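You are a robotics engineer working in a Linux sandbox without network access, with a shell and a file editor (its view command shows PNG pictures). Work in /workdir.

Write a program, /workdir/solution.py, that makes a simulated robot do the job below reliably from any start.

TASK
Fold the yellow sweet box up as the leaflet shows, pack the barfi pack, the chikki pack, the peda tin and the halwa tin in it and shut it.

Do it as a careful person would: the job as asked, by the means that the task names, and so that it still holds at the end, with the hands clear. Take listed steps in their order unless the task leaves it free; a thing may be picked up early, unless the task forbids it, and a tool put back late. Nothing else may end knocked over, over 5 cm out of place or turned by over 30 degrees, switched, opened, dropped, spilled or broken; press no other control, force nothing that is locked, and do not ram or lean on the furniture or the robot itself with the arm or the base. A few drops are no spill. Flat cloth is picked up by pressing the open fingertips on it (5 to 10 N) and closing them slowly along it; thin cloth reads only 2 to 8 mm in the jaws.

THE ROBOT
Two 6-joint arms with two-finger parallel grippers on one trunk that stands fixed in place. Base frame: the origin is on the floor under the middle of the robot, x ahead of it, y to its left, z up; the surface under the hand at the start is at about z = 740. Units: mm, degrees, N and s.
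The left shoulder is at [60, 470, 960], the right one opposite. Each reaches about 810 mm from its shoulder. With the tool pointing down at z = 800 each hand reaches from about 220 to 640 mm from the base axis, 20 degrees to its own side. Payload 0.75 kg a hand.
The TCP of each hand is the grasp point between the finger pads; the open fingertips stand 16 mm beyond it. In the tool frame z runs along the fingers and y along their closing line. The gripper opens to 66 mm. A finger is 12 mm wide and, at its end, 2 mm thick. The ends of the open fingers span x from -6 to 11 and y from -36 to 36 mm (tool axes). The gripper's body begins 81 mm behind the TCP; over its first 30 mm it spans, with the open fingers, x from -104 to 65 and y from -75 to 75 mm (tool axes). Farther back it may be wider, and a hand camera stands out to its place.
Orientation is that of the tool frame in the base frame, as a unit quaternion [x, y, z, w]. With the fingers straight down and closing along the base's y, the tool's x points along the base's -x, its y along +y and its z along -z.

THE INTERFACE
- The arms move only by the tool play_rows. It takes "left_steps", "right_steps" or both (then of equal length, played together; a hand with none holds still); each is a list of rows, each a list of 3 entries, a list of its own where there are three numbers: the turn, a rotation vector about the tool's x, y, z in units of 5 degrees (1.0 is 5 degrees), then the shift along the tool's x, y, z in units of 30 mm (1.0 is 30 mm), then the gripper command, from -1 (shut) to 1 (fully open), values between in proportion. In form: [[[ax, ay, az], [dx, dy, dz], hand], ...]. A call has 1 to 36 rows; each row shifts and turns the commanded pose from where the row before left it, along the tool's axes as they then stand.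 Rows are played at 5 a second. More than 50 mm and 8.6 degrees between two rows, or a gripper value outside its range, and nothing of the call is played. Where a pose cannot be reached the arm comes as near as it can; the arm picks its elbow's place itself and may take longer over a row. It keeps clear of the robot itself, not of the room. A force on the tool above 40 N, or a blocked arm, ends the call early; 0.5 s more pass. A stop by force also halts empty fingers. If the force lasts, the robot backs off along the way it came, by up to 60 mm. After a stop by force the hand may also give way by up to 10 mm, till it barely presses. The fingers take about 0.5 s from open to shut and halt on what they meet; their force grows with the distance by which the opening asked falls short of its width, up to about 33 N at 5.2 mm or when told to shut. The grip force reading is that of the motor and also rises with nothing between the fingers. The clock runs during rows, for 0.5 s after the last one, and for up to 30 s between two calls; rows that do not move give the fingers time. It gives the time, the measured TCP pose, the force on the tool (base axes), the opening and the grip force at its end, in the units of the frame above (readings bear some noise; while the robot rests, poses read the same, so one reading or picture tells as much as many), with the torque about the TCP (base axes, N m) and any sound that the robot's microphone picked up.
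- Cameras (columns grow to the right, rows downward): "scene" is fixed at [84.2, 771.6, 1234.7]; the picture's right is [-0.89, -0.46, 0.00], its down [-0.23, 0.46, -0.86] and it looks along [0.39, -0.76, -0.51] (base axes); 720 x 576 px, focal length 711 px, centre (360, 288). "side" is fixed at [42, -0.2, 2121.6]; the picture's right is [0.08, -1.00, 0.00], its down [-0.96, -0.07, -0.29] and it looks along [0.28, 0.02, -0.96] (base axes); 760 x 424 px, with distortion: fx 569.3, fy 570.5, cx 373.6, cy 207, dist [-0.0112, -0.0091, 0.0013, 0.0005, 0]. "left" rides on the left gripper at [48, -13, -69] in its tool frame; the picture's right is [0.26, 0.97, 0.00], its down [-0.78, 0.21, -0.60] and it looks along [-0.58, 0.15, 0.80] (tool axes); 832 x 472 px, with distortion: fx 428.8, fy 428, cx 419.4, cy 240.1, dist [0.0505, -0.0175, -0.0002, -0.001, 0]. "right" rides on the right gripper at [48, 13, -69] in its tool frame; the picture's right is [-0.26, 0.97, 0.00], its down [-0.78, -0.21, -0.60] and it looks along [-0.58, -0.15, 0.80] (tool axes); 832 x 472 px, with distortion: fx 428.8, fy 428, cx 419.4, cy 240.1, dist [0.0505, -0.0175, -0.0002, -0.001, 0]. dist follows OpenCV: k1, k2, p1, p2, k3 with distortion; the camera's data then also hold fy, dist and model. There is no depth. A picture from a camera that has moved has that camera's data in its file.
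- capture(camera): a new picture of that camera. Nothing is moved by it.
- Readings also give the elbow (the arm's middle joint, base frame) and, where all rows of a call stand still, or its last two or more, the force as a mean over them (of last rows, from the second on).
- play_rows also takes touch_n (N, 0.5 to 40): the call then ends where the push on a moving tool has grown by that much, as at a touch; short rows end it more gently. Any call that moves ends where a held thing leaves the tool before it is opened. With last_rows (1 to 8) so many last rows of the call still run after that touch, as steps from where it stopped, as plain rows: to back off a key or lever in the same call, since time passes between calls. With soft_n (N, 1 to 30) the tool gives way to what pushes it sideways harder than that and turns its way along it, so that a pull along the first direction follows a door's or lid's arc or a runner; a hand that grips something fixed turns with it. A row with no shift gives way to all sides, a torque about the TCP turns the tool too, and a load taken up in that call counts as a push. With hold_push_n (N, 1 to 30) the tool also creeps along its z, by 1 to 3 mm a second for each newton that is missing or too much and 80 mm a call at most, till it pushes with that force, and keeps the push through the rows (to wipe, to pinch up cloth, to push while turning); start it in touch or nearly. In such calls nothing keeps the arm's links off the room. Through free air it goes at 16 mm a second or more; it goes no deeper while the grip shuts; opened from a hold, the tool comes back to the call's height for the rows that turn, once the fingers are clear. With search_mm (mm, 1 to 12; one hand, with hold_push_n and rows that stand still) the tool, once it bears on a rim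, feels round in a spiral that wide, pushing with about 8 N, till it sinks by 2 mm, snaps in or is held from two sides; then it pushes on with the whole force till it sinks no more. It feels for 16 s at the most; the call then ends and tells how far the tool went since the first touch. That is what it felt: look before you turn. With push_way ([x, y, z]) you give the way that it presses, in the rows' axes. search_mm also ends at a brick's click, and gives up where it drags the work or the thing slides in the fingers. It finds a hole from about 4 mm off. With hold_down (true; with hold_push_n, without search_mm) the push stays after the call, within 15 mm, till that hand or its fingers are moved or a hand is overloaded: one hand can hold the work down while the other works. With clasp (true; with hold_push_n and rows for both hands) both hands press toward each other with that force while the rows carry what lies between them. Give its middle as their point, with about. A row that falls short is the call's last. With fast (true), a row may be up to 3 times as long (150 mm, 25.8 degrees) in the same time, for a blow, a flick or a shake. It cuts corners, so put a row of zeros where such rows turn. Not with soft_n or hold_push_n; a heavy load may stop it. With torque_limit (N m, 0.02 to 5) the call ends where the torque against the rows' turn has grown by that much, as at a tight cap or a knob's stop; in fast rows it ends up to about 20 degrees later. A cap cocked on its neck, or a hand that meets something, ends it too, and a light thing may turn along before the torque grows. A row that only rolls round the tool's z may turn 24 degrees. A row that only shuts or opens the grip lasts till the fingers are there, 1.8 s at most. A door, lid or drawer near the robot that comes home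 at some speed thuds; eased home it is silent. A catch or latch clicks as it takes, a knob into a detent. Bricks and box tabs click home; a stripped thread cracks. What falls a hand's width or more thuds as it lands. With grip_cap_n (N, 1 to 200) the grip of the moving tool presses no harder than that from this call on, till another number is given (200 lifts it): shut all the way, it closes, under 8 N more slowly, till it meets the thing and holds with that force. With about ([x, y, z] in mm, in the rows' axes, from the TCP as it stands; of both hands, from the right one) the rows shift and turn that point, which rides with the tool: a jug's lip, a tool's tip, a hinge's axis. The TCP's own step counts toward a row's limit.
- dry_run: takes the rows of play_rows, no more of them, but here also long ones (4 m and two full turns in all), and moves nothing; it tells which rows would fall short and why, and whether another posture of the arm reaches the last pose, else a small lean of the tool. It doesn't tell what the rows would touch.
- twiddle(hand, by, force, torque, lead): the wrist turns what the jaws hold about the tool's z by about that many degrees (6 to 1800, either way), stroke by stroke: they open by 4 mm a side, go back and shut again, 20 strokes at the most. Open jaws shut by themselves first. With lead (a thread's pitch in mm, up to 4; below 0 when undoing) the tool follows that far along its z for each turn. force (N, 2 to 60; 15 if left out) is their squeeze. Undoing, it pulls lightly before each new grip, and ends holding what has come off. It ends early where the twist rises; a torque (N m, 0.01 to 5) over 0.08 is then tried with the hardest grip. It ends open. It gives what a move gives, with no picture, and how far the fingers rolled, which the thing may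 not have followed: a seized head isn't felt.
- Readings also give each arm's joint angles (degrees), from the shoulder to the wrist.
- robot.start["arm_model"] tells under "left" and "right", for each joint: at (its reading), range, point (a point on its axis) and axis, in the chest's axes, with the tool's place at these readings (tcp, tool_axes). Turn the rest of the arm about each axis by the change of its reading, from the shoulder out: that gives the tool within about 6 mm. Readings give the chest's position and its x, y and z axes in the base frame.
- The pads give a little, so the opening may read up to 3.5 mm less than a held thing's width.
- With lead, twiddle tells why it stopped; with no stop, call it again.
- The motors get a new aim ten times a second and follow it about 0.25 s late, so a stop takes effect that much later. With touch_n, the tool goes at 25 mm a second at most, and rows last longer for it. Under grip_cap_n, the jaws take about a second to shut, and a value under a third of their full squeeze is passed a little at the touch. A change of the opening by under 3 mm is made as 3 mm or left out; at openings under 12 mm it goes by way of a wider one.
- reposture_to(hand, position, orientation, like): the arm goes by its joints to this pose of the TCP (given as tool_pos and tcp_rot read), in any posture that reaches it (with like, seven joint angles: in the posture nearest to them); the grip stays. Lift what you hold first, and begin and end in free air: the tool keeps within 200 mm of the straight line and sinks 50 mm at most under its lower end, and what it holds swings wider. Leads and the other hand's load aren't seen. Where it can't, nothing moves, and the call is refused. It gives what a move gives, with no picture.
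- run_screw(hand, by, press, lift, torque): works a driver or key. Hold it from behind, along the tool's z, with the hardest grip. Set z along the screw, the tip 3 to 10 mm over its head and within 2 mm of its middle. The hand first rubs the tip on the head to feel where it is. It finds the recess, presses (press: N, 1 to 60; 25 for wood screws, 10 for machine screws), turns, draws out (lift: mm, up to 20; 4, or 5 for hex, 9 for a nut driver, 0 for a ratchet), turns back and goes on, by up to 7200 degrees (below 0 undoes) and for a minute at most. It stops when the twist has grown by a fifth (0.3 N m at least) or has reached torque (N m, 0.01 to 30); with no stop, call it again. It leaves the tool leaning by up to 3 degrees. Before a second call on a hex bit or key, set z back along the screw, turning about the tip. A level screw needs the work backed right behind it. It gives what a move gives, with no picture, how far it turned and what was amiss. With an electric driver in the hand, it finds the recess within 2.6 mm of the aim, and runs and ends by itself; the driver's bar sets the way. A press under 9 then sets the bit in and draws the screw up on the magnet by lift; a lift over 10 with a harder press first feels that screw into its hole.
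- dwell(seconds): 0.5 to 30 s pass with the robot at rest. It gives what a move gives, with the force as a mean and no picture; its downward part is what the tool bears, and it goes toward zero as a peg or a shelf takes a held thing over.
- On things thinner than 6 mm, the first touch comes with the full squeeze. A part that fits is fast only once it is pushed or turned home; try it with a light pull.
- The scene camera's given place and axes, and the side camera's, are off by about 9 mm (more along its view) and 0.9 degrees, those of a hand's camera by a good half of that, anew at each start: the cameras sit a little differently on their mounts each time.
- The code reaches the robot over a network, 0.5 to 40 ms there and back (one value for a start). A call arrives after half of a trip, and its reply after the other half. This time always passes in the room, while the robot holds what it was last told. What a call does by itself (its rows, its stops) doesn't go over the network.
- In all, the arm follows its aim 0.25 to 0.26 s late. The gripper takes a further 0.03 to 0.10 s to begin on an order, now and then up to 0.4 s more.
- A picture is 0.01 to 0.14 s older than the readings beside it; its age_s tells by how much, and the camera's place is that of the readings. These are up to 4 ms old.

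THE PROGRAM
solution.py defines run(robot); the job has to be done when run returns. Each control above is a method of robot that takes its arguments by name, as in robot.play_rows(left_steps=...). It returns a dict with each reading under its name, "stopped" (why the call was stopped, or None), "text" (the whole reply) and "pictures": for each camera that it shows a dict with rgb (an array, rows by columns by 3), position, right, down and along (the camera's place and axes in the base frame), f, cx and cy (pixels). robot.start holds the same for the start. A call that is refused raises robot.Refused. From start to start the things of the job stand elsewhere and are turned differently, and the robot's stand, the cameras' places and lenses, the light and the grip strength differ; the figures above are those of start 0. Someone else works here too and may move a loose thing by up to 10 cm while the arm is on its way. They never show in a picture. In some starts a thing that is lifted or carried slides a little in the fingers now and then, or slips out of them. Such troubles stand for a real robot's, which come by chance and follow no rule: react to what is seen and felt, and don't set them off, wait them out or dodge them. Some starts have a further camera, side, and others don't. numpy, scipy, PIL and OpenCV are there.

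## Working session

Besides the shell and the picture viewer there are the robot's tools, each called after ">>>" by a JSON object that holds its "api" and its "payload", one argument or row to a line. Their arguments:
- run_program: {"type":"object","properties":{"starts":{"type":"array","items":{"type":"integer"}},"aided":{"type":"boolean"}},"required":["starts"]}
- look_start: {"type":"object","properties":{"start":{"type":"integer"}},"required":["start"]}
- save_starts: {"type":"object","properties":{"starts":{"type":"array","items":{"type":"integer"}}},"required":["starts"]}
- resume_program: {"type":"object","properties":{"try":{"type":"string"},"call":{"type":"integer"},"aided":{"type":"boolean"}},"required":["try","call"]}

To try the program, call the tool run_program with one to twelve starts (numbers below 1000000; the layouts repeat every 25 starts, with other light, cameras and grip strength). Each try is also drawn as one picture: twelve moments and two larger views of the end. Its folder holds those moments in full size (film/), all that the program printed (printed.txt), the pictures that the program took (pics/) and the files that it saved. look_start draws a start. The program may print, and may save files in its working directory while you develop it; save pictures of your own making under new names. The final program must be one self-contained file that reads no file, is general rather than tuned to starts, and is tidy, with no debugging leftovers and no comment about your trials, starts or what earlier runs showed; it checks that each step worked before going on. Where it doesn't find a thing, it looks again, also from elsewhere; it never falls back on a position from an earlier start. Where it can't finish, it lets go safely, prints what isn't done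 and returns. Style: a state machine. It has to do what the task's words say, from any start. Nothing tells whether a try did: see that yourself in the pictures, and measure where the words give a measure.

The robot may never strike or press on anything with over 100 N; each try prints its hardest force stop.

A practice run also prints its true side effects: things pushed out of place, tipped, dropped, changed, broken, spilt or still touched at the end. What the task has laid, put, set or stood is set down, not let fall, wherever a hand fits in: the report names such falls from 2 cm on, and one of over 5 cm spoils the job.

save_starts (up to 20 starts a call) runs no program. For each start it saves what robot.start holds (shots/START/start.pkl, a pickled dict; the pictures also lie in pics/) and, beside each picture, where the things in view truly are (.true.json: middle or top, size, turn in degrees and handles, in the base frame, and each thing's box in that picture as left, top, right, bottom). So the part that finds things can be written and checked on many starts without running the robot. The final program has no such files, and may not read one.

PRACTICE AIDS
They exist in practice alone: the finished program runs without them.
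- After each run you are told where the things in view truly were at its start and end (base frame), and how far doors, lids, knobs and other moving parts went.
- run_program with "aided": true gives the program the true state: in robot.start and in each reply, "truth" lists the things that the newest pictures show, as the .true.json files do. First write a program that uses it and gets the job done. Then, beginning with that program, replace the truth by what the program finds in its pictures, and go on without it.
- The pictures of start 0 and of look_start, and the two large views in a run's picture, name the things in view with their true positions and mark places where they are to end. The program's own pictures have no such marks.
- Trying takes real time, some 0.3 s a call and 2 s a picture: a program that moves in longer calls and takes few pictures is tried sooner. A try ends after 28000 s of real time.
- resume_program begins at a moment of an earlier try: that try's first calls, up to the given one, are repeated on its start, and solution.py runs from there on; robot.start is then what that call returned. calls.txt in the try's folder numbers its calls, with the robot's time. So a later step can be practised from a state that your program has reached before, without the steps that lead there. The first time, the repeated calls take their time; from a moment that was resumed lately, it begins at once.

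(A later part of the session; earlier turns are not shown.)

```bash
cd /workdir; ls; wc -l src/*.py; cat src/g_hands.py
```

```text
__pycache__
dev
pics
runs
shots
solution.py
src
start0
v
   72 src/a_geom.py
  174 src/b_arm.py
  200 src/c_rig.py
   74 src/d_box.py
  265 src/e_vision.py
  101 src/f_eyes.py
  401 src/g_hands.py
  119 src/h_porter.py
  427 src/i_job.py
 1833 total


# ---------------------------------------------------------------- handwork

SIDE_ANGLE = 87.0       # the sides are left leaning out a little: the front wall's top cannot pass sides that lean in


class Crease:
    """A crease that lies on the table, and the hand's spots for turning the flap beyond it."""

    def __init__(self, frame, point, out, length):
        self.frame, self.length = frame, length
        self.point, self.out = np.array([*point, 0.0]), np.array([*out, 0.0])
        self.slant, self.facing = 0, 0

    def poses(self, slants):
        """Slants along the crease, with either facing that closes the fingers across it."""
        return [(slant, facing) for slant in slants for facing in ((270, 90) if self.out[0] else (180, 0))]

    def posed(self, pose):
        self.slant, self.facing = pose
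        return self

    def tool(self, lean):
        frame = self.frame
        slant = (0, self.slant) if self.out[0] else (self.slant, 0)
        return rot(frame.axes @ np.cross(UP, self.out) * frame.lid_side * lean) @ frame.tool(*slant, self.facing)

    def along(self, angle):
        return cos(angle) * self.out + sin(angle) * UP

    def pinch(self, turn, span, opening, height, force=0.0, inwards=0.0):
        """The inner fingertip on the card short of the crease, the outer one 'span' from it, turned up about it."""
        inner = self.point - (62 - self.length) * self.out + height * UP
        return Spot(self.frame.place(inner + span / 2 * self.along(turn)), self.tool(-turn), opening,
                    self.frame.axes @ (-force * UP - inwards * self.out))

    def behind(self, angle, radius, lean, opening=66.0, press=0.0, drive=0.0, deeper=0.0):
        """The outer fingertip behind the flap at that angle, pressing towards the crease and driving it on."""
        frame, tool = self.frame, self.tool(lean)
        radial, normal = self.along(angle), self.along(angle + 90)
        finger = frame.place(self.point + 1.5 * UP + radius * radial - 1.5 * normal) + deeper * tool[:, 2]
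        across = tool[:, 1] * np.sign(tool[:, 1] @ frame.axes @ self.out)
        return Spot(finger - opening / 2 * across, tool, opening, frame.axes @ (drive * normal - press * radial))

    def before(self, angle, gap, height):
        """The inner fingertip at that height, and that far short of the edge of the flap standing at that angle."""
        return Spot(self.frame.place(self.point + (self.length * cos(angle) - gap + 25) * self.out + height * UP), self.tool(0), 50)


class Hands:
    """What the two hands do to the box. 'front' is the hand on the front wall's side, 'back' the other."""

    def __init__(self, rig, frame):
        self.rig, self.frame, self.angles = rig, frame, dict.fromkeys(CREASES, 0.0)
        self.front, self.back = ("right", "left") if frame.lid_side > 0 else ("left", "right")

    def end(self, hand):
        return 1 if hand == self.back else -1

    def surface(self):
        return surface(self.frame, self.angles)

    def headroom(self):
        """The height at which the fingertips pass over the box."""
        return max(85.0, self.surface()[:, 2].max() - TABLE + 30)

    def approach(self, hand, spot):
        """Over the box to above the spot, and down to it."""
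        rig, height = self.rig, self.headroom()
        rig.rise([hand], height)
        rig.travel({hand: spot.but(UP * max(0.0, TABLE + height - spot.tip[2]), push=(0, 0, 0))})
        if spot.tip[2] < TABLE + height:
            rig.go(hand, spot, free=True)

    def let_go(self, hands):
        """From wherever the hands have stopped: stop pushing, open the fingers and draw back along them."""
        spots = {hand: self.rig.actual(hand) for hand in hands}
        paths = {}
        for hand, spot in spots.items():
            wide = min(66.0, spot.opening + (45 if spot.opening > 2 else 0))
            if spot.tip[2] < TABLE + self.headroom():
                paths[hand] = [spot, spot.but(4 * UP, wide), spot.but(8 * UP, wide), spot.but(45 * UP - 25 * spot.tool[:, 2], wide)]
        if paths:
            self.rig.move(paths, 12, grip_cap_n=200)

    def part(self):
        """Take the hands up over the box, and apart if they are close."""
        rig = self.rig
        rig.rise(HANDS, self.headroom() + 15)
        if rig.aimed("left").distance(rig.aimed("right").points()) < 40:
            rig.move({hand: [rig.aimed(hand).but((0, -70 * SIGN[hand], 0))] for hand in HANDS})

    def hold(self, hand, x, y, leans=(28, 34, 22, 40)):
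        """Press the card down on the table with the shut fingers, leaning out of the other hand's way."""
        rig, end = self.rig, self.end(hand)
        poses = [(0, end * lean, facing) for lean in leans for facing in (180 + 90 * end, 180 - 90 * end)]
        pose = rig.choose(hand, lambda pose: [self.frame.spot((x, y, z), pose) for z in (3, 85)], poses, [])
        self.approach(hand, self.frame.spot((x, y, 13), pose))
        rig.go(hand, self.frame.spot((x, y, 3), pose), self.frame.spot((x, y, 3), pose, push=(0, 0, -15)), step=5)

    def drag(self, goal):
        """Slide the blank to the goal with the fingertips of both hands."""
        rig, start = self.rig, self.frame
        holds = {self.back: ((0, 190), (0, 12, 90)), self.front: ((0, -20), (0, -15, 270))}

        def spot(frame, hand, height, push=(0, 0, 0)):
            return frame.spot((*holds[hand][0], height), holds[hand][1]).but(push=push)

        rig.rise(HANDS, self.headroom())
        rig.travel({hand: spot(start, hand, self.headroom()) for hand in HANDS})
        rig.move({hand: [spot(start, hand, 13)] for hand in HANDS}, free=True)
        rig.move({hand: [spot(start, hand, 3), spot(start, hand, 3, -10 * UP)] for hand in HANDS}, 5)
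        paths = {}
        for hand in HANDS:
            height = rig.actual(hand).tip[2] - TABLE
            way = spot(goal, hand, 0).tip - spot(start, hand, 0).tip
            push = 8 * way / max(np.linalg.norm(way), 3.0) - 10 * UP
            paths[hand] = [spot(start.towards(goal, part), hand, height, push) for part in (0, 0.25, 0.5, 0.75, 1)]
        rig.move(paths, 8)
        rig.move({hand: [rig.actual(hand).but(UP * z, opening=0) for z in (0, 15, 85)] for hand in HANDS}, 15)

    def slide(self, goal):
        """Take the box by its finished front wall and slide it to the goal."""
        rig, hand, start = self.rig, self.front, self.frame

        def spot(frame, pose, z, opening):
            return frame.spot((0, -68.2, z), pose, opening)

        pose = rig.choose(hand, lambda pose: [spot(frame, pose, z, 40) for frame in (start, goal) for z in (32, 85)],
                          [(lean, 0, facing) for lean in (0, -10, -20) for facing in (180, 0)])
        self.approach(hand, spot(start, pose, 32, 40))
        rig.go(hand, spot(start, pose, 32, 0), spot(start, pose, 32, 0), grip_cap_n=12)
        rig.go(hand, spot(goal, pose, 32, 0), step=10)
        rig.go(hand, spot(goal, pose, 32, 40), spot(goal, pose, 32, 40), spot(goal, pose, 85, 40), grip_cap_n=200)

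    def prise(self, hand, crease, tilt):
        """Raise a flat flap: with one fingertip on the card, catch the flap's edge with the other and turn the hand."""
        rig, arm, length = self.rig, self.rig.arms[hand], crease.length
        inside, top, force = 62 - length, 45.0, 17.0
        crease.posed(rig.choose(hand, lambda pose: [crease.posed(pose).pinch(turn, 66, 66, 3) for turn in (-6, 8, 20, 32, top)],
                                crease.poses((0, -5, 5, -10, 10, -15, 15, -20, 20))))
        self.approach(hand, crease.pinch(-tilt, 66, 66, 14))
        rig.go(hand, crease.pinch(-tilt, 66, 66, 3), crease.pinch(-tilt, 66, 66, 3, force), step=5)
        height = rig.actual(hand).tip[2] - TABLE + 1.5
        rig.go(hand, crease.pinch(-tilt, 66, length + 4, height, force, 4), grip_cap_n=10)
        inside = np.clip(arm.width + 2 - length, 5, inside)
        steps, q = [], arm.aim
        for turn in (-1, 2, 6, 10, 16, 22, 29, 36, 43):
            span = inside * cos(turn) + np.sqrt(length ** 2 - (inside * sin(turn)) ** 2)
            spot = crease.pinch(turn, span, length + (4 if turn < 0 else -4), height, force, np.interp(turn, (10, 36), (4, 0)))
            q = arm.joints_for(spot.tip, spot.tool, q)
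            steps.append((q, spot.opening, spot.push))
        rig.play({hand: steps})
        rig.go(hand, crease.pinch(turn, 66, 66, height, 6), crease.pinch(turn, 66, 66, height + 2),
               crease.pinch(turn, 66, 66, height + 12), crease.pinch(turn / 2, 66, 66, height + 35),
               crease.pinch(0, 66, 66, height + 70), grip_cap_n=200)

    def push_up(self, hand, crease, angle, slants, radius):
        """Get a finger behind a flap that stands at that angle, and push it upright."""
        rig, length = self.rig, crease.length
        depth = min(length * sin(angle) - 1, 22)
        crease.posed(rig.choose(hand, lambda pose: [crease.posed(pose).behind(min(angle, 45), length + 8, 8, deeper=depth),
                                                    crease.behind(90, radius, 5, 40), crease.behind(135, radius, 15, 40)],
                                crease.poses(slants)))
        if angle > 45:
            self.approach(hand, crease.behind(angle - 14, length, 8, deeper=14))
            rig.go(hand, crease.behind(max(70, angle), radius, 5, 50, drive=2), step=8)
            return
        self.approach(hand, crease.behind(angle, length + 9, 8, deeper=depth - 7))
        rig.go(hand, crease.behind(angle, length + 8, 8, deeper=depth).but(push=-2 * UP), step=8)
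        rig.go(hand, crease.behind(angle, length, 8, press=6, deeper=depth),
               crease.behind(angle + 10, length, 8, press=6, drive=2, deeper=depth),
               crease.behind(max(40, angle + 12), length, 8, press=6, drive=4, deeper=depth + 2),
               crease.behind(max(55, angle + 14), length, 8, press=3, drive=4, deeper=depth + 4),
               crease.behind(max(70, angle + 16), radius, 5, 50, drive=4), step=8)

    def fold(self, hand, crease, angle, to, slants, seconds, drive):
        """Push a flap over to the angle 'to' and keep it there, so that the crease sets."""
        rig, radius = self.rig, crease.length - 14
        self.push_up(hand, crease, angle, slants, radius)
        rig.go(hand, *[crease.behind(a, radius, 5 if a < 130 else 15, 40 if a < 140 else 20, drive=4 if a < 130 else drive)
                       for a in (*np.arange(95, to, 20), to)], step=8)
        rig.wait(seconds)
        away = crease.behind(0.45 * to, radius + 8, 8, 48)
        rig.go(hand, *[crease.behind(a, radius + 2, 12, 30) for a in np.arange(to - 25, 100, -25)],
               crease.behind(0.5 * to + 10, radius + 4, 8, 48), away, away.but(45 * UP), step=12)

    def ease(self, hand, crease, angle):
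        """With the inner finger, push an upright flap back out to that angle if it leans in further."""
        poses = [(crease.slant, crease.facing)] * bool(crease.slant) + crease.poses((10, 15, 20, 25))
        crease.posed(self.rig.choose(hand, lambda pose: [crease.posed(pose).before(angle, 22, 85), crease.before(angle, 0, 26)], poses))
        self.approach(hand, crease.before(angle, 22, 26))
        self.rig.go(hand, *[crease.before(angle, 0, 26)] * 3, crease.before(angle, 18, 26), crease.before(angle, 18, 60), step=6)

    def brace(self, hand, side, then):
        """Take a side by its faces and keep the box down, the side leaning out; returns the spot that sets it to the angle 'then'."""
        rig, end = self.rig, self.end(hand)

        def spot(pose, x, z, opening, force=0):
            return self.frame.spot((side * x, end * (12 + 0.5 * z), z), pose, opening, (0, 0, -force))

        poses = [(side * 9, end * lean, facing) for lean in (28, 34, 40, 46, 22) for facing in (180 + 90 * end, 180 - 90 * end)]
        pose = rig.choose(hand, lambda pose: [spot(pose, 93, 85, 56), spot(pose, 88, 26, 56)], poses, [])
        self.approach(hand, spot(pose, 93, 70, 56))
        rig.go(hand, spot(pose, 86, 26, 56), spot(pose, 83, 26, 0), spot(pose, 83, 26, 0), spot(pose, 86, 26, 0, 12), step=12)
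        return spot((side * (90 - then), *pose[1:]), 81.6 + 26 * cos(then), 26, 0, 4)

    def unbrace(self, hand, spot):
        self.rig.go(hand, spot)
        self.rig.wait(3)
        spot = spot.but(push=(0, 0, 0))
        self.rig.go(hand, spot, spot.but(opening=50), spot.but(-70 * spot.tool[:, 2], 50))

    def fold_ear(self, side, end):
        """Brace the side, sweep its ear round and pinch it flat against the side."""
        rig = self.rig
        hand = self.back if end > 0 else self.front

        def spot(pose, x, y, opening, z=26):
            return self.frame.spot((side * (x + opening / 2), end * y, z), pose, opening)

        upright = self.brace(other(hand), side, SIDE_ANGLE)
        poses = [(lean_x, end * lean_y, facing) for lean_y in (10, 16, 22, 28, 34) for lean_x in (0, -side * 8) for facing in (270, 90)]
        pose = rig.choose(hand, lambda pose: [spot(pose, 132, 74, 0), spot(pose, 108, 108, 0), spot(pose, 42, 60, 64),
                                              spot(pose, 77, 36, 12)], poses)
        self.approach(hand, spot(pose, 132, 74, 0))
        rig.go(hand, spot(pose, 122, 91, 0), spot(pose, 105, 102, 0), spot(pose, 80, 107, 24), spot(pose, 58, 100, 48), spot(pose, 44, 82, 62),
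               spot(pose, 42, 60, 64), spot(pose, 46, 38, 58), spot(pose, 66, 36, 32), spot(pose, 77, 36, 12), step=8)
        rig.go(hand, spot(pose, 52, 42, 56), spot(pose, 44, 50, 64), spot(pose, 44, 50, 64, 80), spot(pose, 10, 100, 64, 95), step=12)
        self.unbrace(other(hand), upright)

    def roll(self):
        """With one finger, push the front wall up and the inner wall over the ears, while the other finger keeps the front
        wall upright; then pinch both walls together. Pushed near its crease, the inner wall would fold the wall's top instead."""
        rig, hand = self.rig, self.front
        # The inner fingertip's y and z, the lean, the opening, and the push along y and z.
        rolling = [(-190, 4, 36, 0, 0, -2), (-176, 3, 36, 0, 4, -1), (-163, 26, 36, 0, 3.5, 1), (-140, 55, 40, 20, 4, 0),
                   (-118, 64, 44, 46, 4, -2), (-97, 72, 47, 58, 3.5, -2), (-77, 76, 48, 60, 3, -2), (-60, 76, 49, 48, 3, -2),
                   (-39, 79, 46, 50, 3, -2), (-35, 66, 33, 45, 2, -4), (-38, 52, 20, 37, 2, -5), (-44, 42, 8, 29, 2, -6),
                   (-49, 35, 0, 25, 2, -6), (-50, 28, 0, 34, 0, -5), (-50, 22, 0, 34, 0, -3)]
        pinching = [(-56, 19, 0, 22, 0, -1), (-62, 18, 0, 12, 0, 0), (-68, 18, 0, 0, 0, 0)]
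        rocking = [(-68, 19, lean, 0, 0, 0) for lean in (0, 6, 12, 12, 6, 0, 0)]       # lifts tabs that drag on the base

        def path(slant, way):
            return [self.frame.spot((28, y - opening / 2 * cos(lean), z - opening / 2 * sin(lean)), (slant, -lean, 180), opening, (0, *push))
                    for y, z, lean, opening, *push in way]

        self.hold(self.back, 0, 50, (34, 28))
        slant = rig.choose(hand, lambda slant: path(slant, rolling + rocking), (6, 0, 12))
        self.approach(hand, path(slant, rolling)[0].but(8 * UP, push=(0, 0, 0)))
        rig.go(hand, *path(slant, rolling), step=6)
        rig.go(hand, *path(slant, pinching), step=7, grip_cap_n=9)
        if not 5 < rig.arms[hand].width < 30:
            raise Stopped("the fingers do not hold the two walls")
        rig.go(hand, *path(slant, rocking), grip_cap_n=200)

    def seat(self):
        """Press on the wall's top with the back hand till the tabs click, while the front hand keeps them over their slots."""
        rig, frame, hand, grip = self.rig, self.frame, self.back, self.rig.actual(self.front)
        y = frame.local(grip.tip)[1] + 3

        def spot(pose, z, force=0, aside=0):
            return frame.spot((-58, y + aside, z), pose, 0, (0, 0, -force))

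        poses = [(-lean_x, lean_y, facing) for lean_x in (15, 22, 28) for lean_y in (15, 25, 32) for facing in (270, 90, 225, 45)]
        pose = rig.choose(hand, lambda pose: [spot(pose, 55), spot(pose, 85)], poses)
        rig.rise([hand], 75)
        rig.travel({hand: spot(pose, 78, aside=50)})
        for gap in (9.6, 9.0, 10.2):
            rig.go(self.front, *[grip.but(opening=gap)] * 7, grip_cap_n=200)
            rig.go(hand, spot(pose, 72), free=True)
            rig.go(hand, spot(pose, 58), spot(pose, 57, 3), step=5)
            for force, pinch in ((12, False), (20, False), (26, False), (26, True)):
                if pinch:
                    rig.go(self.front, *[grip.but(opening=0)] * 3, grip_cap_n=5)
                rig.go(hand, spot(pose, 56, force), step=6)
                rig.wait(1)
                _, slid, height = frame.local(rig.actual(hand).tip)
                if rig.clicks or height < 47:
                    break
            if rig.clicks:
                rig.go(self.front, *[grip.but(opening=20)] * 2)
                rig.wait(2)
            rig.go(hand, spot(pose, 58, aside=slid - y), spot(pose, 76, aside=slid - y))
            if rig.clicks:
                break
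            if height < 47:         # the finger has slipped off the wall
                y -= 5 * np.sign(slid - y)
            rig.go(self.front, *[grip.but(opening=0)] * 3, grip_cap_n=200)
        rig.go(hand, spot(pose, 90, aside=80))
        rig.go(self.front, grip.but(opening=60), grip.but(70 * UP, 60), grip_cap_n=200)

    def raise_lid(self, empty):
        """Hold the box down, take the lid by its near wing and stand it upright with the back wall."""
        rig, frame, hand, wing = self.rig, self.frame, self.back, self.angles["near wing"]
        crease, start = Crease(frame, (-77.1, 185), (-1, 0), 42.5), self.angles["back"]

        def spot(pose, back, opening):
            turn, shift = folded({"back": back, "lid": np.interp(back, (start, 70), (self.angles["lid"], 0))})["lid"]
            return Spot(frame.place(turn @ (crease.point + 1.5 * UP + 17 * crease.along(wing)) + shift),
                        frame.axes @ turn @ frame.axes.T @ crease.posed(pose).tool(90 - wing), opening)

        if empty:
            self.hold(self.front, 25, 3, (26, 22))
        else:
            self.steady()
        pose = rig.choose(hand, lambda pose: [spot(pose, back, 0) for back in (0, 20, 40, 60, 85)], [(48, 90), (48, 270)])
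        first, last = spot(pose, start, 36), spot(pose, 85, 40)
        self.approach(hand, first.but(-55 * first.tool[:, 2]))
        rig.go(hand, first, first.but(opening=0), first.but(opening=0), step=10, grip_cap_n=12)
        rig.go(hand, *[spot(pose, back, 0) for back in np.linspace(start, 85, 7)[1:]], step=10)
        rig.wait(6)
        away = Spot(last.tip + 50 * UP, spot(pose, 55, 40).tool, 40)
        rig.go(hand, last, last, away, Spot(away.tip + frame.axes @ (0, 130, 0), spot(pose, 20, 40).tool, 40), grip_cap_n=200)

    def on_wall(self, y, z, force=0, lean=48, opening=0):
        """The front hand's spot at the front wall's top."""
        return self.frame.spot((0, y, z), (0, -lean, 180), opening, (0, 0, -force))

    def steady(self):
        """Keep the box in its place with the front hand on the front wall."""
        self.approach(self.front, self.on_wall(-125, 66))
        self.rig.go(self.front, self.on_wall(-66, 62), free=True)
        self.rig.go(self.front, self.on_wall(-61, 55), self.on_wall(-61, 54.5, 10), step=5)

    def refold_flap(self):
        """Take the flap of the standing lid by its faces and lay the lid back, which folds the flap over again."""
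        rig, frame, hand = self.rig, self.frame, self.back
        names = ("back", "lid", "flap")
        start, end = np.array([self.angles[name] for name in names]), np.array([8, -4, 108])

        def spot(pose, part, opening=0):
            turn, shift = folded(dict(zip(names, start + part * (end - start))))["flap"]
            return frame.spot(turn @ (0, 270, 1.5) + shift, (0, -22 * part, pose), opening)

        self.steady()
        pose = rig.choose(hand, lambda pose: [spot(pose, part) for part in (0, 0.5, 1)], (180, 0))
        first = spot(pose, 0, 66)
        self.approach(hand, first.but(45 * UP))
        rig.go(hand, first, first.but(opening=0), first.but(opening=0), step=10, grip_cap_n=12)
        rig.go(hand, *[spot(pose, part) for part in np.linspace(0, 1, 7)[1:]], step=10)
        rig.wait(4)
        rig.go(hand, spot(pose, 0.7), spot(pose, 0.7, 66), spot(pose, 0.7, 66).but(70 * UP), step=10, grip_cap_n=200)

    def shut(self):
        """The back hand brings the lid over; the front hand steadies the box, tucks the flap in and presses the lid flush."""
        rig, frame, front, back, on_wall = self.rig, self.frame, self.front, self.back, self.on_wall
        wall, lid, flap = (self.angles[name] for name in ("back", "lid", "flap"))

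        def on_lid(wall, lid, radius):
            turn, shift = folded({"back": wall, "lid": lid})["lid"]
            return turn @ (0, 122.6 + radius, 0) + shift, turn[:, 1], turn[:, 2]

        def behind(pose, wall, lid, radius, press, drive, lean=35, opening=66):
            """The foremost finger behind the lid; with a radius beyond its end, hooked that far over it."""
            point, along, inwards = on_lid(wall, lid, min(radius, 134.5))
            over = max(radius - 134.5, 0)
            tip = point - over * np.array([0, sin(lean), cos(lean)]) + (opening / 2 + 2 + 0.45 * over) * np.array([0, cos(lean), -sin(lean)])
            return frame.spot(tip, (pose[0], lean, pose[1]), opening, press * along + drive * inwards)

        def astride(pose, lid, down=3, forward=2, radius=45):
            """One finger on the lid, the other behind the back wall."""
            top, rear = on_lid(90, lid, radius)[0], np.array([0, 73.1, 36])
            lean = np.degrees(np.arctan2(top[2] - rear[2], rear[1] - top[1]))
            return frame.spot((top + rear) / 2, (pose[0], lean, pose[1]), np.linalg.norm(top - rear), (0, -forward, -down))

        def past_edge(flap, drive=0, off=0):
            """The finger's side against the flap's edge, so that it doesn't push the lid down."""
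            turn, shift = folded({"back": 90, "lid": 63, "flap": flap})["flap"]
            return frame.spot(turn @ (0, 297.8, 0) + shift - (0, 1 + off, 10), (0, -28, 180), 0, (0, drive, 0))

        def path(pose):
            """A lid that is creased already would fold further instead of raising the wall, unless pushed near its crease."""
            if lid < 15:
                way = [(wall + 10, lid + 3, 159.5, -1.5, 1), (max(62, wall + 12), max(6, lid + 4), 149.5, -1, 1.5),
                       (86, max(10, lid + 5), 110, 0, 1.5), (90, 25, 85, 0, 2), (90, 40, 56, 0, 2.5, 42), (90, 48, 48, 0, 3, 46)]
                return [behind(pose, *stage) for stage in [(wall, lid, 159.5, -1, 0)] + way]
            rise = max(0, 75 - wall - lid) / 3
            way = [(wall, lid, 150, 0, 0), (wall + rise, lid + 2 * rise, 134, 0, 0), (wall + rise, lid + 2 * rise, 10, 0, 0, 40, 40),
                   ((wall + 90) / 2, lid, 10, 1, 3, 42, 34), (75, lid, 11, 0, 4, 46, 32), (90, max(lid, 45), 12, 0, 4, 50, 30)]
            return [behind(pose, *stage) for stage in way] + [astride(pose, 55, 1, 3, 18)]

        self.steady()
        pose = rig.choose(back, lambda pose: path(pose) + [astride(pose, 63), astride(pose, 90)],
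                          [(lean, facing) for lean in (0, 10, 20, -10) for facing in (180, 0)])
        self.approach(back, path(pose)[0].but(frame.axes @ (0, 14, 0), push=(0, 0, 0)))
        rig.go(back, *path(pose), step=7)
        rig.go(front, on_wall(-66, 60), on_wall(-115, 66), past_edge(flap, 0, 30))
        rig.go(back, astride(pose, 63), step=6)
        rig.sink(back, 9)
        rig.go(front, past_edge(flap), *[past_edge(angle, 2) for angle in np.linspace(flap, 105, 5)[1:]], step=5)
        rig.move({back: [astride(pose, 71, 6), astride(pose, 80, 7)], front: [on_wall(-51, 59, 0, 30), on_wall(-56, 59, 0, 34)]}, 3)
        if not rig.sink(back, 18):
            raise Stopped("the flap does not go in")
        rig.go(front, on_wall(-80, 63, 0, 34), on_wall(-100, 105, 0, 30), on_wall(-62, 100, 0, 3, 18))
        rig.move({back: [astride(pose, 84, 6)], front: [on_wall(-61, 68, 0, 3, 18)]}, 4)
        rig.move({back: [astride(pose, 88, 4)], front: [on_wall(-60, 54, 14, 3, 18)]}, 3)
        rig.wait(8)
        rig.go(back, astride(pose, 88, 0, 0), astride(pose, 88, 0, 0).but(frame.axes @ (0, 8, 25), 66), step=4)
        rig.go(front, on_wall(-60, 56, 0, 3, 18), on_wall(-75, 90, 0, 3, 18), step=6)
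```

```bash
cd /workdir; cat src/a_geom.py src/b_arm.py
```

```text
import itertools
import re
from collections import Counter

import cv2
import numpy as np
from scipy.optimize import least_squares
from scipy.spatial.distance import cdist
from scipy.spatial.transform import Rotation

TABLE = 740.0
HANDS = ("left", "right")
SIGN = {"left": -1, "right": 1}
DOWN = np.diag([-1.0, 1.0, -1.0])
UP = np.array([0.0, 0.0, 1.0])
BENCH = 172.0           # the hands keep ahead of this x, clear of the robot's own stand
LEAFLET = 580.0         # and, over the box, short of the leaflet, which slopes back from beyond this x


class Trouble(Exception):
    """The job cannot go on."""


class Stopped(Exception):
    """The robot broke off a move."""


def other(hand):
    return HANDS[1 - HANDS.index(hand)]


# ---------------------------------------------------------------- geometry

def rot_y(a):
    c, s = cos(a), sin(a)
    return np.array([[c, 0, s], [0, 1, 0], [-s, 0, c]])


def rot_z(a):
    c, s = cos(a), sin(a)
    return np.array([[c, -s, 0], [s, c, 0], [0, 0, 1]])


def rot(vector):
    """Rotation matrix of a rotation vector in degrees."""
    return cv2.Rodrigues(np.radians(np.asarray(vector, float)))[0]


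def rot_vector(matrix):
    return np.degrees(Rotation.from_matrix(matrix).as_rotvec())


def cos(a):
    return np.cos(np.radians(a))


def sin(a):
    return np.sin(np.radians(a))


def heading(a):
    return np.array([cos(a), sin(a), 0.0])


def wrap(a):
    return (a + 180.0) % 360.0 - 180.0


def attitude(lean_x, lean_y, facing):
    """Fingers down, the body leaning towards +x and +y, the camera side at the bearing 'facing'."""
    return rot([-lean_y, lean_x, 0]) @ rot_z(facing - 180.0) @ DOWN


# ---------------------------------------------------------------- arms

UPPER, FORE, TO_TCP, TO_TIP = 305.94, 300.0, 199.7, 215.7
STIFFNESS = np.array([130.0, 250.0, 230.0, 35.0, 80.0, 15.0])       # N m per radian
# An arm's errors: joint offsets (6), camera shift (3) and turn (3), sag per N m (4), shoulder shift (3) and tilt (2).
ARM_DOUBT = np.repeat([3.0, 5.0, 0.5, 0.2, 2.0, 0.4], [6, 3, 3, 4, 3, 2])

# The hand as boxes (low and high corner) in tool axes, from the point between the fingertips.
HAND_BOXES = np.array([[(-30, -75, -122), (24, 75, -92)],           # rail
                       [(20, -28, -102), (66, 28, -74)],            # camera
                       [(-104, -28, -156), (-30, 28, -104)],        # housing
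                       [(-33, -33, -245), (33, 33, -122)]], float)  # motor and wrist
# A finger's sections: distance from its end, half width, inner and outer face.
FINGER = np.array([(0, 6, 0, 2), (20, 12, 2, 11), (40, 18, 3.5, 21), (55, 25, 5, 26), (70, 30, 6, 29), (92, 24, 8, 29)], float)


def finger_points(opening, side, sections=FINGER):
    return np.array([(x * half, side * (opening / 2 + y), -back) for back, half, inner, outer in sections
                     for x in (-1, 1) for y in (inner, outer)])


def hand_points(opening):
    """Points spread over the hand's outside, in tool axes."""
    points = [finger_points(opening, -1), finger_points(opening, 1)]
    for low, high in HAND_BOXES:
        grid = [np.linspace(a, b, int((b - a) / 30) + 2) for a, b in zip(low, high)]
        points.append(np.stack(np.meshgrid(*grid), -1).reshape(-1, 3))
    return np.vstack(points)


def distance_to_hand(points, tip, tool, opening):
    """Distance of each point from a hand at that pose; 0 or less inside it."""
    p = (points - tip) @ tool
    middle, half = HAND_BOXES.mean(1), (HAND_BOXES[:, 1] - HAND_BOXES[:, 0]) / 2
    gaps = np.abs(p[:, None] - middle) - half
    body = (np.linalg.norm(np.maximum(gaps, 0), axis=2) + np.minimum(gaps.max(2), 0)).min(1)
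    back, across = -p[:, 2], np.abs(p[:, 1]) - opening / 2
    width, inner, outer = (np.interp(back, FINGER[:, 0], FINGER[:, k]) for k in (1, 2, 3))
    gaps = np.c_[np.abs(p[:, 0]) - width, np.maximum(inner - across, across - outer), np.maximum(-back, back - 92)]
    return np.minimum(body, np.linalg.norm(np.maximum(gaps, 0), axis=1) + np.minimum(gaps.max(1), 0))


def shoulder(hand):
    return np.array([60.0, -470.0 * SIGN[hand], 960.0])


def forward(hand, q):
    """Wrist point, tool axes, elbow point and joint axes at the joint angles q."""
    s = SIGN[hand]
    waist = rot_z(s * q[0])
    elbow = shoulder(hand) + waist @ rot_y(q[1]) @ [60.0, 0, 300.0]
    fore = waist @ rot_y(q[1] + q[2])
    rolled = fore @ rot_z(s * q[3])
    tool = rolled @ rot_y(q[4]) @ rot_z(s * q[5])
    axes = np.array([[0, 0, s], waist[:, 1], waist[:, 1], s * fore[:, 2], rolled[:, 1], s * tool[:, 2]])
    return elbow + FORE * fore[:, 2], tool, elbow, axes


def inverse(hand, wrist, tool, near=None):
    """Joint angles for a wrist point and tool axes; a point too far off is pulled into reach."""
    s = SIGN[hand]
    d = wrist - shoulder(hand)
    length = np.linalg.norm(d)
    bearing, slope = np.degrees(np.arctan2(d[1], d[0])), np.degrees(np.arccos(d[2] / length))
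    length = np.clip(length, 60.0, UPPER + FORE - 4)
    upper = slope - np.degrees(np.arccos((UPPER ** 2 + length ** 2 - FORE ** 2) / (2 * UPPER * length)))
    fore = slope + np.degrees(np.arccos((FORE ** 2 + length ** 2 - UPPER ** 2) / (2 * FORE * length)))
    w = (rot_z(bearing) @ rot_y(fore)).T @ tool
    q = np.array([s * bearing, upper - 11.31, fore - upper + 11.31,
                  s * np.degrees(np.arctan2(w[1, 2], w[0, 2])),
                  np.degrees(np.arccos(np.clip(w[2, 2], -1, 1))),
                  s * np.degrees(np.arctan2(w[2, 1], -w[2, 0]))])
    if near is not None:
        other = np.r_[q[:3], wrap(q[3] + 180), -q[4], wrap(q[5] + 180)]
        if np.abs(other - near).sum() < np.abs(q - near).sum():
            return other
    return q


def joint_room(q):
    """How far the joints are from their ends, from the stretched arm and from the straight wrist."""
    return min(2 * (68 - q[1]), q[2] - 28, 168 - abs(q[3]), 1.5 * (q[4] - 10), 1.5 * (120 - q[4]), 1.5 * (170 - abs(q[5])))


def gravity_torque(hand, q):
    wrist, tool, elbow, axes = forward(hand, q)
    top = shoulder(hand)
    moments = [0.8 * (elbow - top) / 2 + 0.7 * ((elbow + wrist) / 2 - top) + wrist + 90 * tool[:, 2] - top,
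               0.7 * (wrist - elbow) / 2 + wrist + 90 * tool[:, 2] - elbow, 90 * tool[:, 2], 90 * tool[:, 2]]
    return np.array([0.0] + [9.81e-3 * (m[0] * a[1] - m[1] * a[0]) for m, a in zip(moments, axes[1:5])] + [0.0])


class Arm:
    """One arm: what it reads, where it truly is, and the rows that bring its fingertips to a pose."""

    def __init__(self, hand, reading):
        self.hand = hand
        self.errors = np.zeros(len(ARM_DOUBT))
        self.lead_up = np.array([0.12, -0.16, 0.18, 0.13, 0.07, 0.3])
        self.lead_down = np.array([-0.12, -1.58, -0.6, -0.17, -0.29, -0.3])
        self.going_up = np.zeros(6, bool)
        self.run = np.zeros(6)          # how far each joint has gone since it last turned back
        self.opening = reading[hand + "_width"]
        self.read(reading)
        self.adopt()
        self.commanded = (self.read_tcp, self.read_tool)

    def read(self, reading):
        listed = np.array(reading[self.hand + "_joint angles"], float)[[0, 1, 3, 4, 5, 6]]
        self.read_tool = Rotation.from_quat(reading[self.hand + "_tcp_rot"]).as_matrix()
        self.read_tcp = np.array(reading[self.hand + "_tool_pos"], float)
        self.q = listed
        self.width = reading[self.hand + "_width"]
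        self.squeeze = reading[self.hand + "_gripper_force"]
        self.force = np.array(reading[self.hand + "_wrist_force"], float)

    def adopt(self):
        """After a stop the robot holds the arm where it is: take the command that would do that for the present one."""
        self.commanded = self.command(self.q, (self.lead_up + self.lead_down) / 2)
        self.aim, self.push = self.q.copy(), np.zeros(3)
        self.lost = True                # the command is only known roughly, until the arm is sent to a pose outright

    def command(self, q, lead):
        """The TCP pose to ask for so that the joints, led by that much and sagging under the arm's weight, come to q."""
        sag = (0, 0.15, 0.1, 0.8, 0.24, 0) * (gravity_torque(self.hand, q) - (0, 6.5, 3.3, 0, 0, 0))
        wrist, tool, _, _ = forward(self.hand, q + lead - sag)
        return wrist + TO_TCP * tool[:, 2], tool

    def deviation(self, q, errors):
        return errors[:6] + np.r_[0, errors[12:16], 0] * gravity_torque(self.hand, q)

    def wrist(self, q, errors):
        """True wrist point and tool axes at these joint readings."""
        wrist, tool, _, _ = forward(self.hand, q + self.deviation(q, errors))
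        top, tilt = shoulder(self.hand), rot([*errors[19:21], 0])
        return top + errors[16:19] + tilt @ (wrist - top), tilt @ tool

    def tip(self, q):
        """True place of the point between the fingertips, and the true tool axes."""
        wrist, tool = self.wrist(q, self.errors)
        return wrist + TO_TIP * tool[:, 2], tool

    def joints_for(self, tip, tool, near=None):
        top, tilt = shoulder(self.hand), rot([*self.errors[19:21], 0])
        wrist = top + tilt.T @ (tip - TO_TIP * tool[:, 2] - top - self.errors[16:19])
        true = inverse(self.hand, wrist, tilt.T @ tool, near)
        return true - self.deviation(true - self.errors[:6], self.errors)

    def strain(self, q, force):
        """How far the soft joints must be commanded past q for the fingertips to push with that force."""
        wrist, tool, elbow, axes = forward(self.hand, q)
        levers = wrist + TO_TIP * tool[:, 2] - np.array([shoulder(self.hand)] * 2 + [elbow] + [wrist] * 3)
        return np.degrees(np.cross(axes, levers) @ force / 1000 / STIFFNESS)

    def row(self, q, opening, push):
        """The row that takes the joints on to q, leading each by what its friction holds it back."""
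        strain = self.strain(q, push)
        change = np.where(np.abs(q - self.aim) > 0.03, q - self.aim, strain - self.strain(q, self.push))
        going_up = np.where(np.abs(change) > 0.03, change > 0, self.going_up)
        self.run = np.where(going_up == self.going_up, self.run, 0) + np.abs(q - self.aim)
        self.going_up = going_up
        (old_tcp, old_tool), (tcp, tool) = self.commanded, self.command(q, np.where(going_up, self.lead_up, self.lead_down) + strain)
        shift, turn = old_tool.T @ (tcp - old_tcp), rot_vector(old_tool.T @ tool)
        part = 1 / max(1.0, np.linalg.norm(shift) / 49, np.linalg.norm(turn) / 8.5)
        self.commanded = (old_tcp + old_tool @ shift * part, old_tool @ rot(turn * part))
        self.aim, self.opening, self.push = q, opening, push
        return [(turn * part / 5).tolist(), (shift * part / 30).tolist(), float(np.clip(opening / 33.0 - 1, -1, 1))]

    def learn(self, gain):
        """After a move through free air, correct the leads by what the joints have missed."""
        miss = np.clip(self.aim - self.q, -1.0, 1.0) * np.where(self.run > 1.5, gain, 0.0)
        self.lead_up = self.lead_up + miss * np.where(self.going_up, 1.0, 0.6)
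        self.lead_down = self.lead_down + miss * np.where(self.going_up, 0.6, 1.0)
```

```bash
cd /workdir; cat src/c_rig.py src/d_box.py
```

```text
class Spot:
    """Where a hand is to be: the point between its fingertips, its axes, its opening and its push (N)."""

    def __init__(self, tip, tool, opening, push=(0.0, 0.0, 0.0)):
        self.tip, self.tool, self.opening = np.asarray(tip, float), tool, float(opening)
        self.push = np.asarray(push, float)

    def but(self, shift=(0, 0, 0), opening=None, push=None):
        return Spot(self.tip + shift, self.tool, self.opening if opening is None else opening,
                    self.push if push is None else push)

    def towards(self, end, part):
        turn = rot_vector(self.tool.T @ end.tool)
        return Spot(self.tip + (end.tip - self.tip) * part, self.tool @ rot(turn * part),
                    self.opening + (end.opening - self.opening) * part, self.push + (end.push - self.push) * part)

    def rows_to(self, end, step):
        turn = np.linalg.norm(rot_vector(self.tool.T @ end.tool))
        return int(max(np.linalg.norm(end.tip - self.tip) / step, turn / 5, np.linalg.norm(end.push - self.push) / 8,
                       abs(end.opening - self.opening) / 25)) + 1

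    def points(self):
        return self.tip + hand_points(self.opening) @ self.tool.T

    def distance(self, points):
        return distance_to_hand(points, self.tip, self.tool, self.opening).min()


class Rig:
    """Both arms: moves them through spots and keeps their readings."""

    def __init__(self, robot):
        self.robot = robot
        self.reply, self.clicks = robot.start, 0
        self.arms = {hand: Arm(hand, robot.start) for hand in HANDS}

    def aimed(self, hand):
        arm = self.arms[hand]
        return Spot(*arm.tip(arm.aim), arm.opening, arm.push)

    def actual(self, hand):
        arm = self.arms[hand]
        return Spot(*arm.tip(arm.q), arm.width)

    def line_steps(self, paths, step):
        """Joint angles, opening and push, row by row, for hands that pass through their spots in time together."""
        spots = {hand: [self.aimed(hand)] + list(path) for hand, path in paths.items()}
        steps = {hand: [] for hand in paths}
        for k in range(max(len(path) for path in paths.values())):
            legs = {hand: (path[min(k, len(path) - 1)], path[min(k + 1, len(path) - 1)]) for hand, path in spots.items()}
            count = max(start.rows_to(end, step) for start, end in legs.values())
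            for hand, (start, end) in legs.items():
                arm = self.arms[hand]
                for i in range(1, count + 1):
                    spot = start.towards(end, i / count)
                    q = arm.joints_for(spot.tip, spot.tool, steps[hand][-1][0] if steps[hand] else arm.aim)
                    steps[hand].append((q, spot.opening, spot.push))
        return steps

    def joint_steps(self, hand, spot, swerve):
        """The same for a hand whose joints all turn evenly, except that it keeps its height, keeps off the stand
        and swerves that far to its own side."""
        arm, start = self.arms[hand], self.aimed(hand)
        change = arm.joints_for(spot.tip, spot.tool) - arm.aim
        count = int(max(np.linalg.norm(spot.tip - start.tip) / 30, np.abs(change[3:]).sum() / 7, np.abs(change[:3]).sum() / 4)) + 1
        count, steps = count + swerve // 15, []
        for part in np.arange(1, count + 1) / count:
            q = arm.aim + change * part
            passed, bow = Spot(*arm.tip(q), spot.opening), sin(180 * part)
            shift = np.array([max(0.0, BENCH + 5 + 30 * bow - passed.points()[:, 0].min()), -SIGN[hand] * swerve * bow,
                              max(0.0, min(start.tip[2], spot.tip[2]) - passed.tip[2])])
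            steps.append((arm.joints_for(passed.tip + shift, passed.tool, q) if np.abs(shift).max() > 1 else q, spot.opening, spot.push))
        return steps

    def steps_past(self, hand, spot):
        """Joint steps that swerve no more than it takes to keep off the other hand."""
        resting = self.aimed(other(hand)).points()
        least = min(12.0, spot.distance(resting) - 3, self.aimed(hand).distance(resting) - 3)
        for swerve in (0, 30, 60, 90):
            steps = self.joint_steps(hand, spot, swerve)
            if all(Spot(*self.arms[hand].tip(q), opening).distance(resting) > least for q, opening, _ in steps):
                break
        return steps

    def play(self, steps, free=False, loaded=False, **options):
        """Plays the steps. Card that slips from between the fingers stops the robot too: unless loaded, it goes on from there."""
        count, done = max(len(path) for path in steps.values()) + 1, 0
        while done < count:
            rows = {hand + "_steps": [self.arms[hand].row(*path[min(i, len(path) - 1)])
                                      for i in range(done, min(count, done + 36))] for hand, path in steps.items()}
            self.note(self.robot.play_rows(**rows, **options))
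            why = self.reply["stopped"] or ("out of reach" in self.reply["text"] and "a pose was out of reach")
            if not why:
                done += 36
                continue
            holding = {hand: [(arm.aim, arm.opening, arm.push)] for hand, arm in self.arms.items() if hand not in steps and arm.push.any()}
            for arm in self.arms.values():
                arm.adopt()
            slip = re.search(r"row (\d+).*held thing left", why)
            if loaded or not slip:
                raise Stopped(why)
            if holding:
                self.play(holding)
            done = min(done + int(slip[1]), count - 1)
        for hand in steps:
            if free and not self.arms[hand].lost:
                self.arms[hand].learn(0.3)

    def move(self, paths, step=20.0, **options):
        self.play(self.line_steps(paths, step), **options)

    def go(self, hand, *spots, **options):
        self.move({hand: spots}, **options)

    def sink(self, hand, most):
        """Push down harder, by so many newtons at most, till the hand is as low as it was sent; True if it gets there."""
        spot = self.aimed(hand)
        for more in range(3, most + 1, 3):
            if self.actual(hand).tip[2] > spot.tip[2] + 0.5:
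                self.go(hand, spot.but(push=spot.push - more * UP))
        return self.actual(hand).tip[2] < spot.tip[2] + 3

    def rise(self, hands, height):
        """Stop pushing, then go straight up until the fingertips are that high above the table."""
        spots = {hand: self.aimed(hand).but(push=(0, 0, 0)) for hand in hands}
        paths = {hand: [spot, spot.but(UP * (TABLE + height - spot.tip[2]))] for hand, spot in spots.items()
                 if spot.tip[2] < TABLE + height - 5}
        if paths:
            self.move(paths)

    def travel(self, spots):
        """Through free air, joint by joint."""
        self.play({hand: self.joint_steps(hand, spot, 0) if len(spots) > 1 else self.steps_past(hand, spot)
                   for hand, spot in spots.items()}, free=True)
        for hand in spots:
            arm = self.arms[hand]
            if arm.lost:
                tcp, tool = arm.commanded
                self.note(self.robot.reposture_to(hand=hand, position=tcp.tolist(),
                                                  orientation=Rotation.from_matrix(tool).as_quat().tolist()))
                arm.lost = False

    def room(self, hand, spots, others=(), enough=-np.inf):
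        """The least that the spots leave to the joints' ends, the table, the stand and the other things."""
        arm, least, q = self.arms[hand], np.inf, np.zeros(6)
        for spot in spots:
            points, q = spot.points(), q + wrap(arm.joints_for(spot.tip, spot.tool) - q)
            least = min(least, joint_room(q), points[48:, 2].min() - TABLE - 8,
                        points[:, 0].min() - BENCH, *(spot.distance(body) - 5 for body in others))
            if least <= enough:
                break
        return least

    def choose(self, hand, spots_for, choices, others=None, least=-np.inf, ample=12.0):
        """The earliest of the choices whose spots leave ample room, else the one that leaves most, if that is enough."""
        others = [self.aimed(other(hand)).points()] if others is None else others
        best = (least, None)
        for choice in choices:
            room = self.room(hand, spots_for(choice), others, best[0])
            if room > best[0]:
                best = (room, choice)
            if room > ample:
                break
        return best[1]

    def wait(self, seconds):
        self.note(self.robot.dwell(seconds=seconds))

    def note(self, reply):
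        self.reply = reply
        self.clicks += reply["text"].count("click")
        for arm in self.arms.values():
            arm.read(reply)


class Frame:
    """The box's frame on the table: x across it away from the robot, y towards the lid, z up."""

    def __init__(self, x, y, yaw, lid_side):
        self.origin = np.array([x, y, TABLE])
        self.yaw, self.lid_side = yaw, lid_side
        self.axes = rot_z(yaw) @ np.diag([1.0, lid_side, 1.0])

    def place(self, points):
        return self.origin + np.asarray(points, float) @ self.axes.T

    def local(self, points):
        return (points - self.origin) @ self.axes

    def towards(self, end, part):
        x, y, _ = self.origin + (end.origin - self.origin) * part
        return Frame(x, y, self.yaw + (end.yaw - self.yaw) * part, self.lid_side)

    def tool(self, lean_x, lean_y, facing):
        return rot_z(self.yaw) @ attitude(lean_x, lean_y * self.lid_side, facing * self.lid_side)

    def spot(self, point, pose, opening=0.0, push=(0, 0, 0)):
        return Spot(self.place(point), self.tool(*pose), opening, self.axes @ push)


# ---------------------------------------------------------------- the box

def mirrored(outline):
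    return [(-x, y) for x, y in outline]


def whole(half):
    return half + mirrored(half)[::-1]


def list_panels():
    """Each panel's parent, a point of its crease, the way out from the crease, and its outline on the flat blank."""
    panels = {
        "base": (None, (0, 0), (1, 0), whole([(81.6, -71.6), (81.6, 71.6)])),
        "front": ("base", (0, -71.6), (0, -1), whole([(83.1, -71.6), (83.1, -122.6)])),
        "top": ("front", (0, -122.6), (0, -1), whole([(78.2, -122.6), (78.2, -129.4)])),
        "inner": ("top", (0, -129.4), (0, -1),
                  whole([(78, -129.4), (75, -176.7), (61, -176.7), (59.5, -179.8), (28.5, -179.8), (27, -176.7)])),
        "back": ("base", (0, 71.6), (0, 1), whole([(80.6, 71.6), (80.6, 122.6)])),
        "lid": ("back", (0, 122.6), (0, 1), whole([(77.1, 122.6), (77.1, 255.6)])),
        "flap": ("lid", (0, 255.6), (0, 1), whole([(72, 255.6), (60, 297.8)]))}
    for name, s in (("far", 1), ("near", -1)):
        for part, parent, (x, y), (dx, dy), outline in (
                ("side", "base", (81.6, 0), (1, 0), [(81.6, -68.2), (132.6, -68.2), (132.6, 68.2), (81.6, 68.2)]),
                ("front ear", name + " side", (107, -68.2), (0, -1),
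                 [(84.3, -68.2), (84.3, -126.8), (120, -126.8), (130, -107), (130, -68.2)]),
                ("back ear", name + " side", (107, 68.2), (0, 1),
                 [(84.3, 68.2), (84.3, 125.3), (120, 125.3), (130, 106), (130, 68.2)]),
                ("wing", "lid", (77.1, 204), (1, 0),
                 [(77.1, 127.8), (88, 131.5), (99, 141), (110, 157), (119.4, 176), (119.4, 232), (77.1, 248.3)])):
            panels[name + " " + part] = (parent, (s * x, y), (s * dx, dy), outline if s > 0 else mirrored(outline))
    return panels


PANELS = list_panels()
CREASES = [name for name in PANELS if name != "base"]
EARS = [name for name in PANELS if name.endswith("ear")]
CARD = 3.0
SLOT = [(26.7, -65.8), (63.2, -65.8), (63.2, -61.3), (26.7, -61.3)]


def folded(angles):
    """For each panel, the turn and the shift that take it from the flat blank to its place in the box's frame."""
    places = {}
    for name, (parent, point, out, _) in PANELS.items():
        turn, shift = places[parent] if parent else (np.eye(3), np.zeros(3))
        pivot = np.array([*point, CARD / 2])
        own = rot(np.array([out[1], -out[0], 0.0]) * angles.get(name, 0.0))
        places[name] = (turn @ own, shift + turn @ (pivot - own @ pivot))
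    return places


def rim(outline, step):
    """Points along an outline on the flat blank."""
    corners = np.array(outline, float)
    points = [np.linspace(a, b, int(np.linalg.norm(b - a) / step) + 1, endpoint=False)
              for a, b in zip(corners, np.roll(corners, -1, 0))]
    return np.c_[np.vstack(points), np.full(sum(map(len, points)), CARD / 2)]


def spread(name):
    """Points all over a panel, on the flat blank."""
    points = rim(PANELS[name][3], 12.0)
    return np.vstack([points.mean(0) + (points - points.mean(0))[::step] / step for step in (1, 2, 4)])


SPREADS = {name: spread(name) for name in PANELS}


def surface(frame, angles):
    """Points all over the box, in the base frame."""
    return frame.place(np.vstack([SPREADS[name] @ turn.T + shift for name, (turn, shift) in folded(angles).items()]))
```

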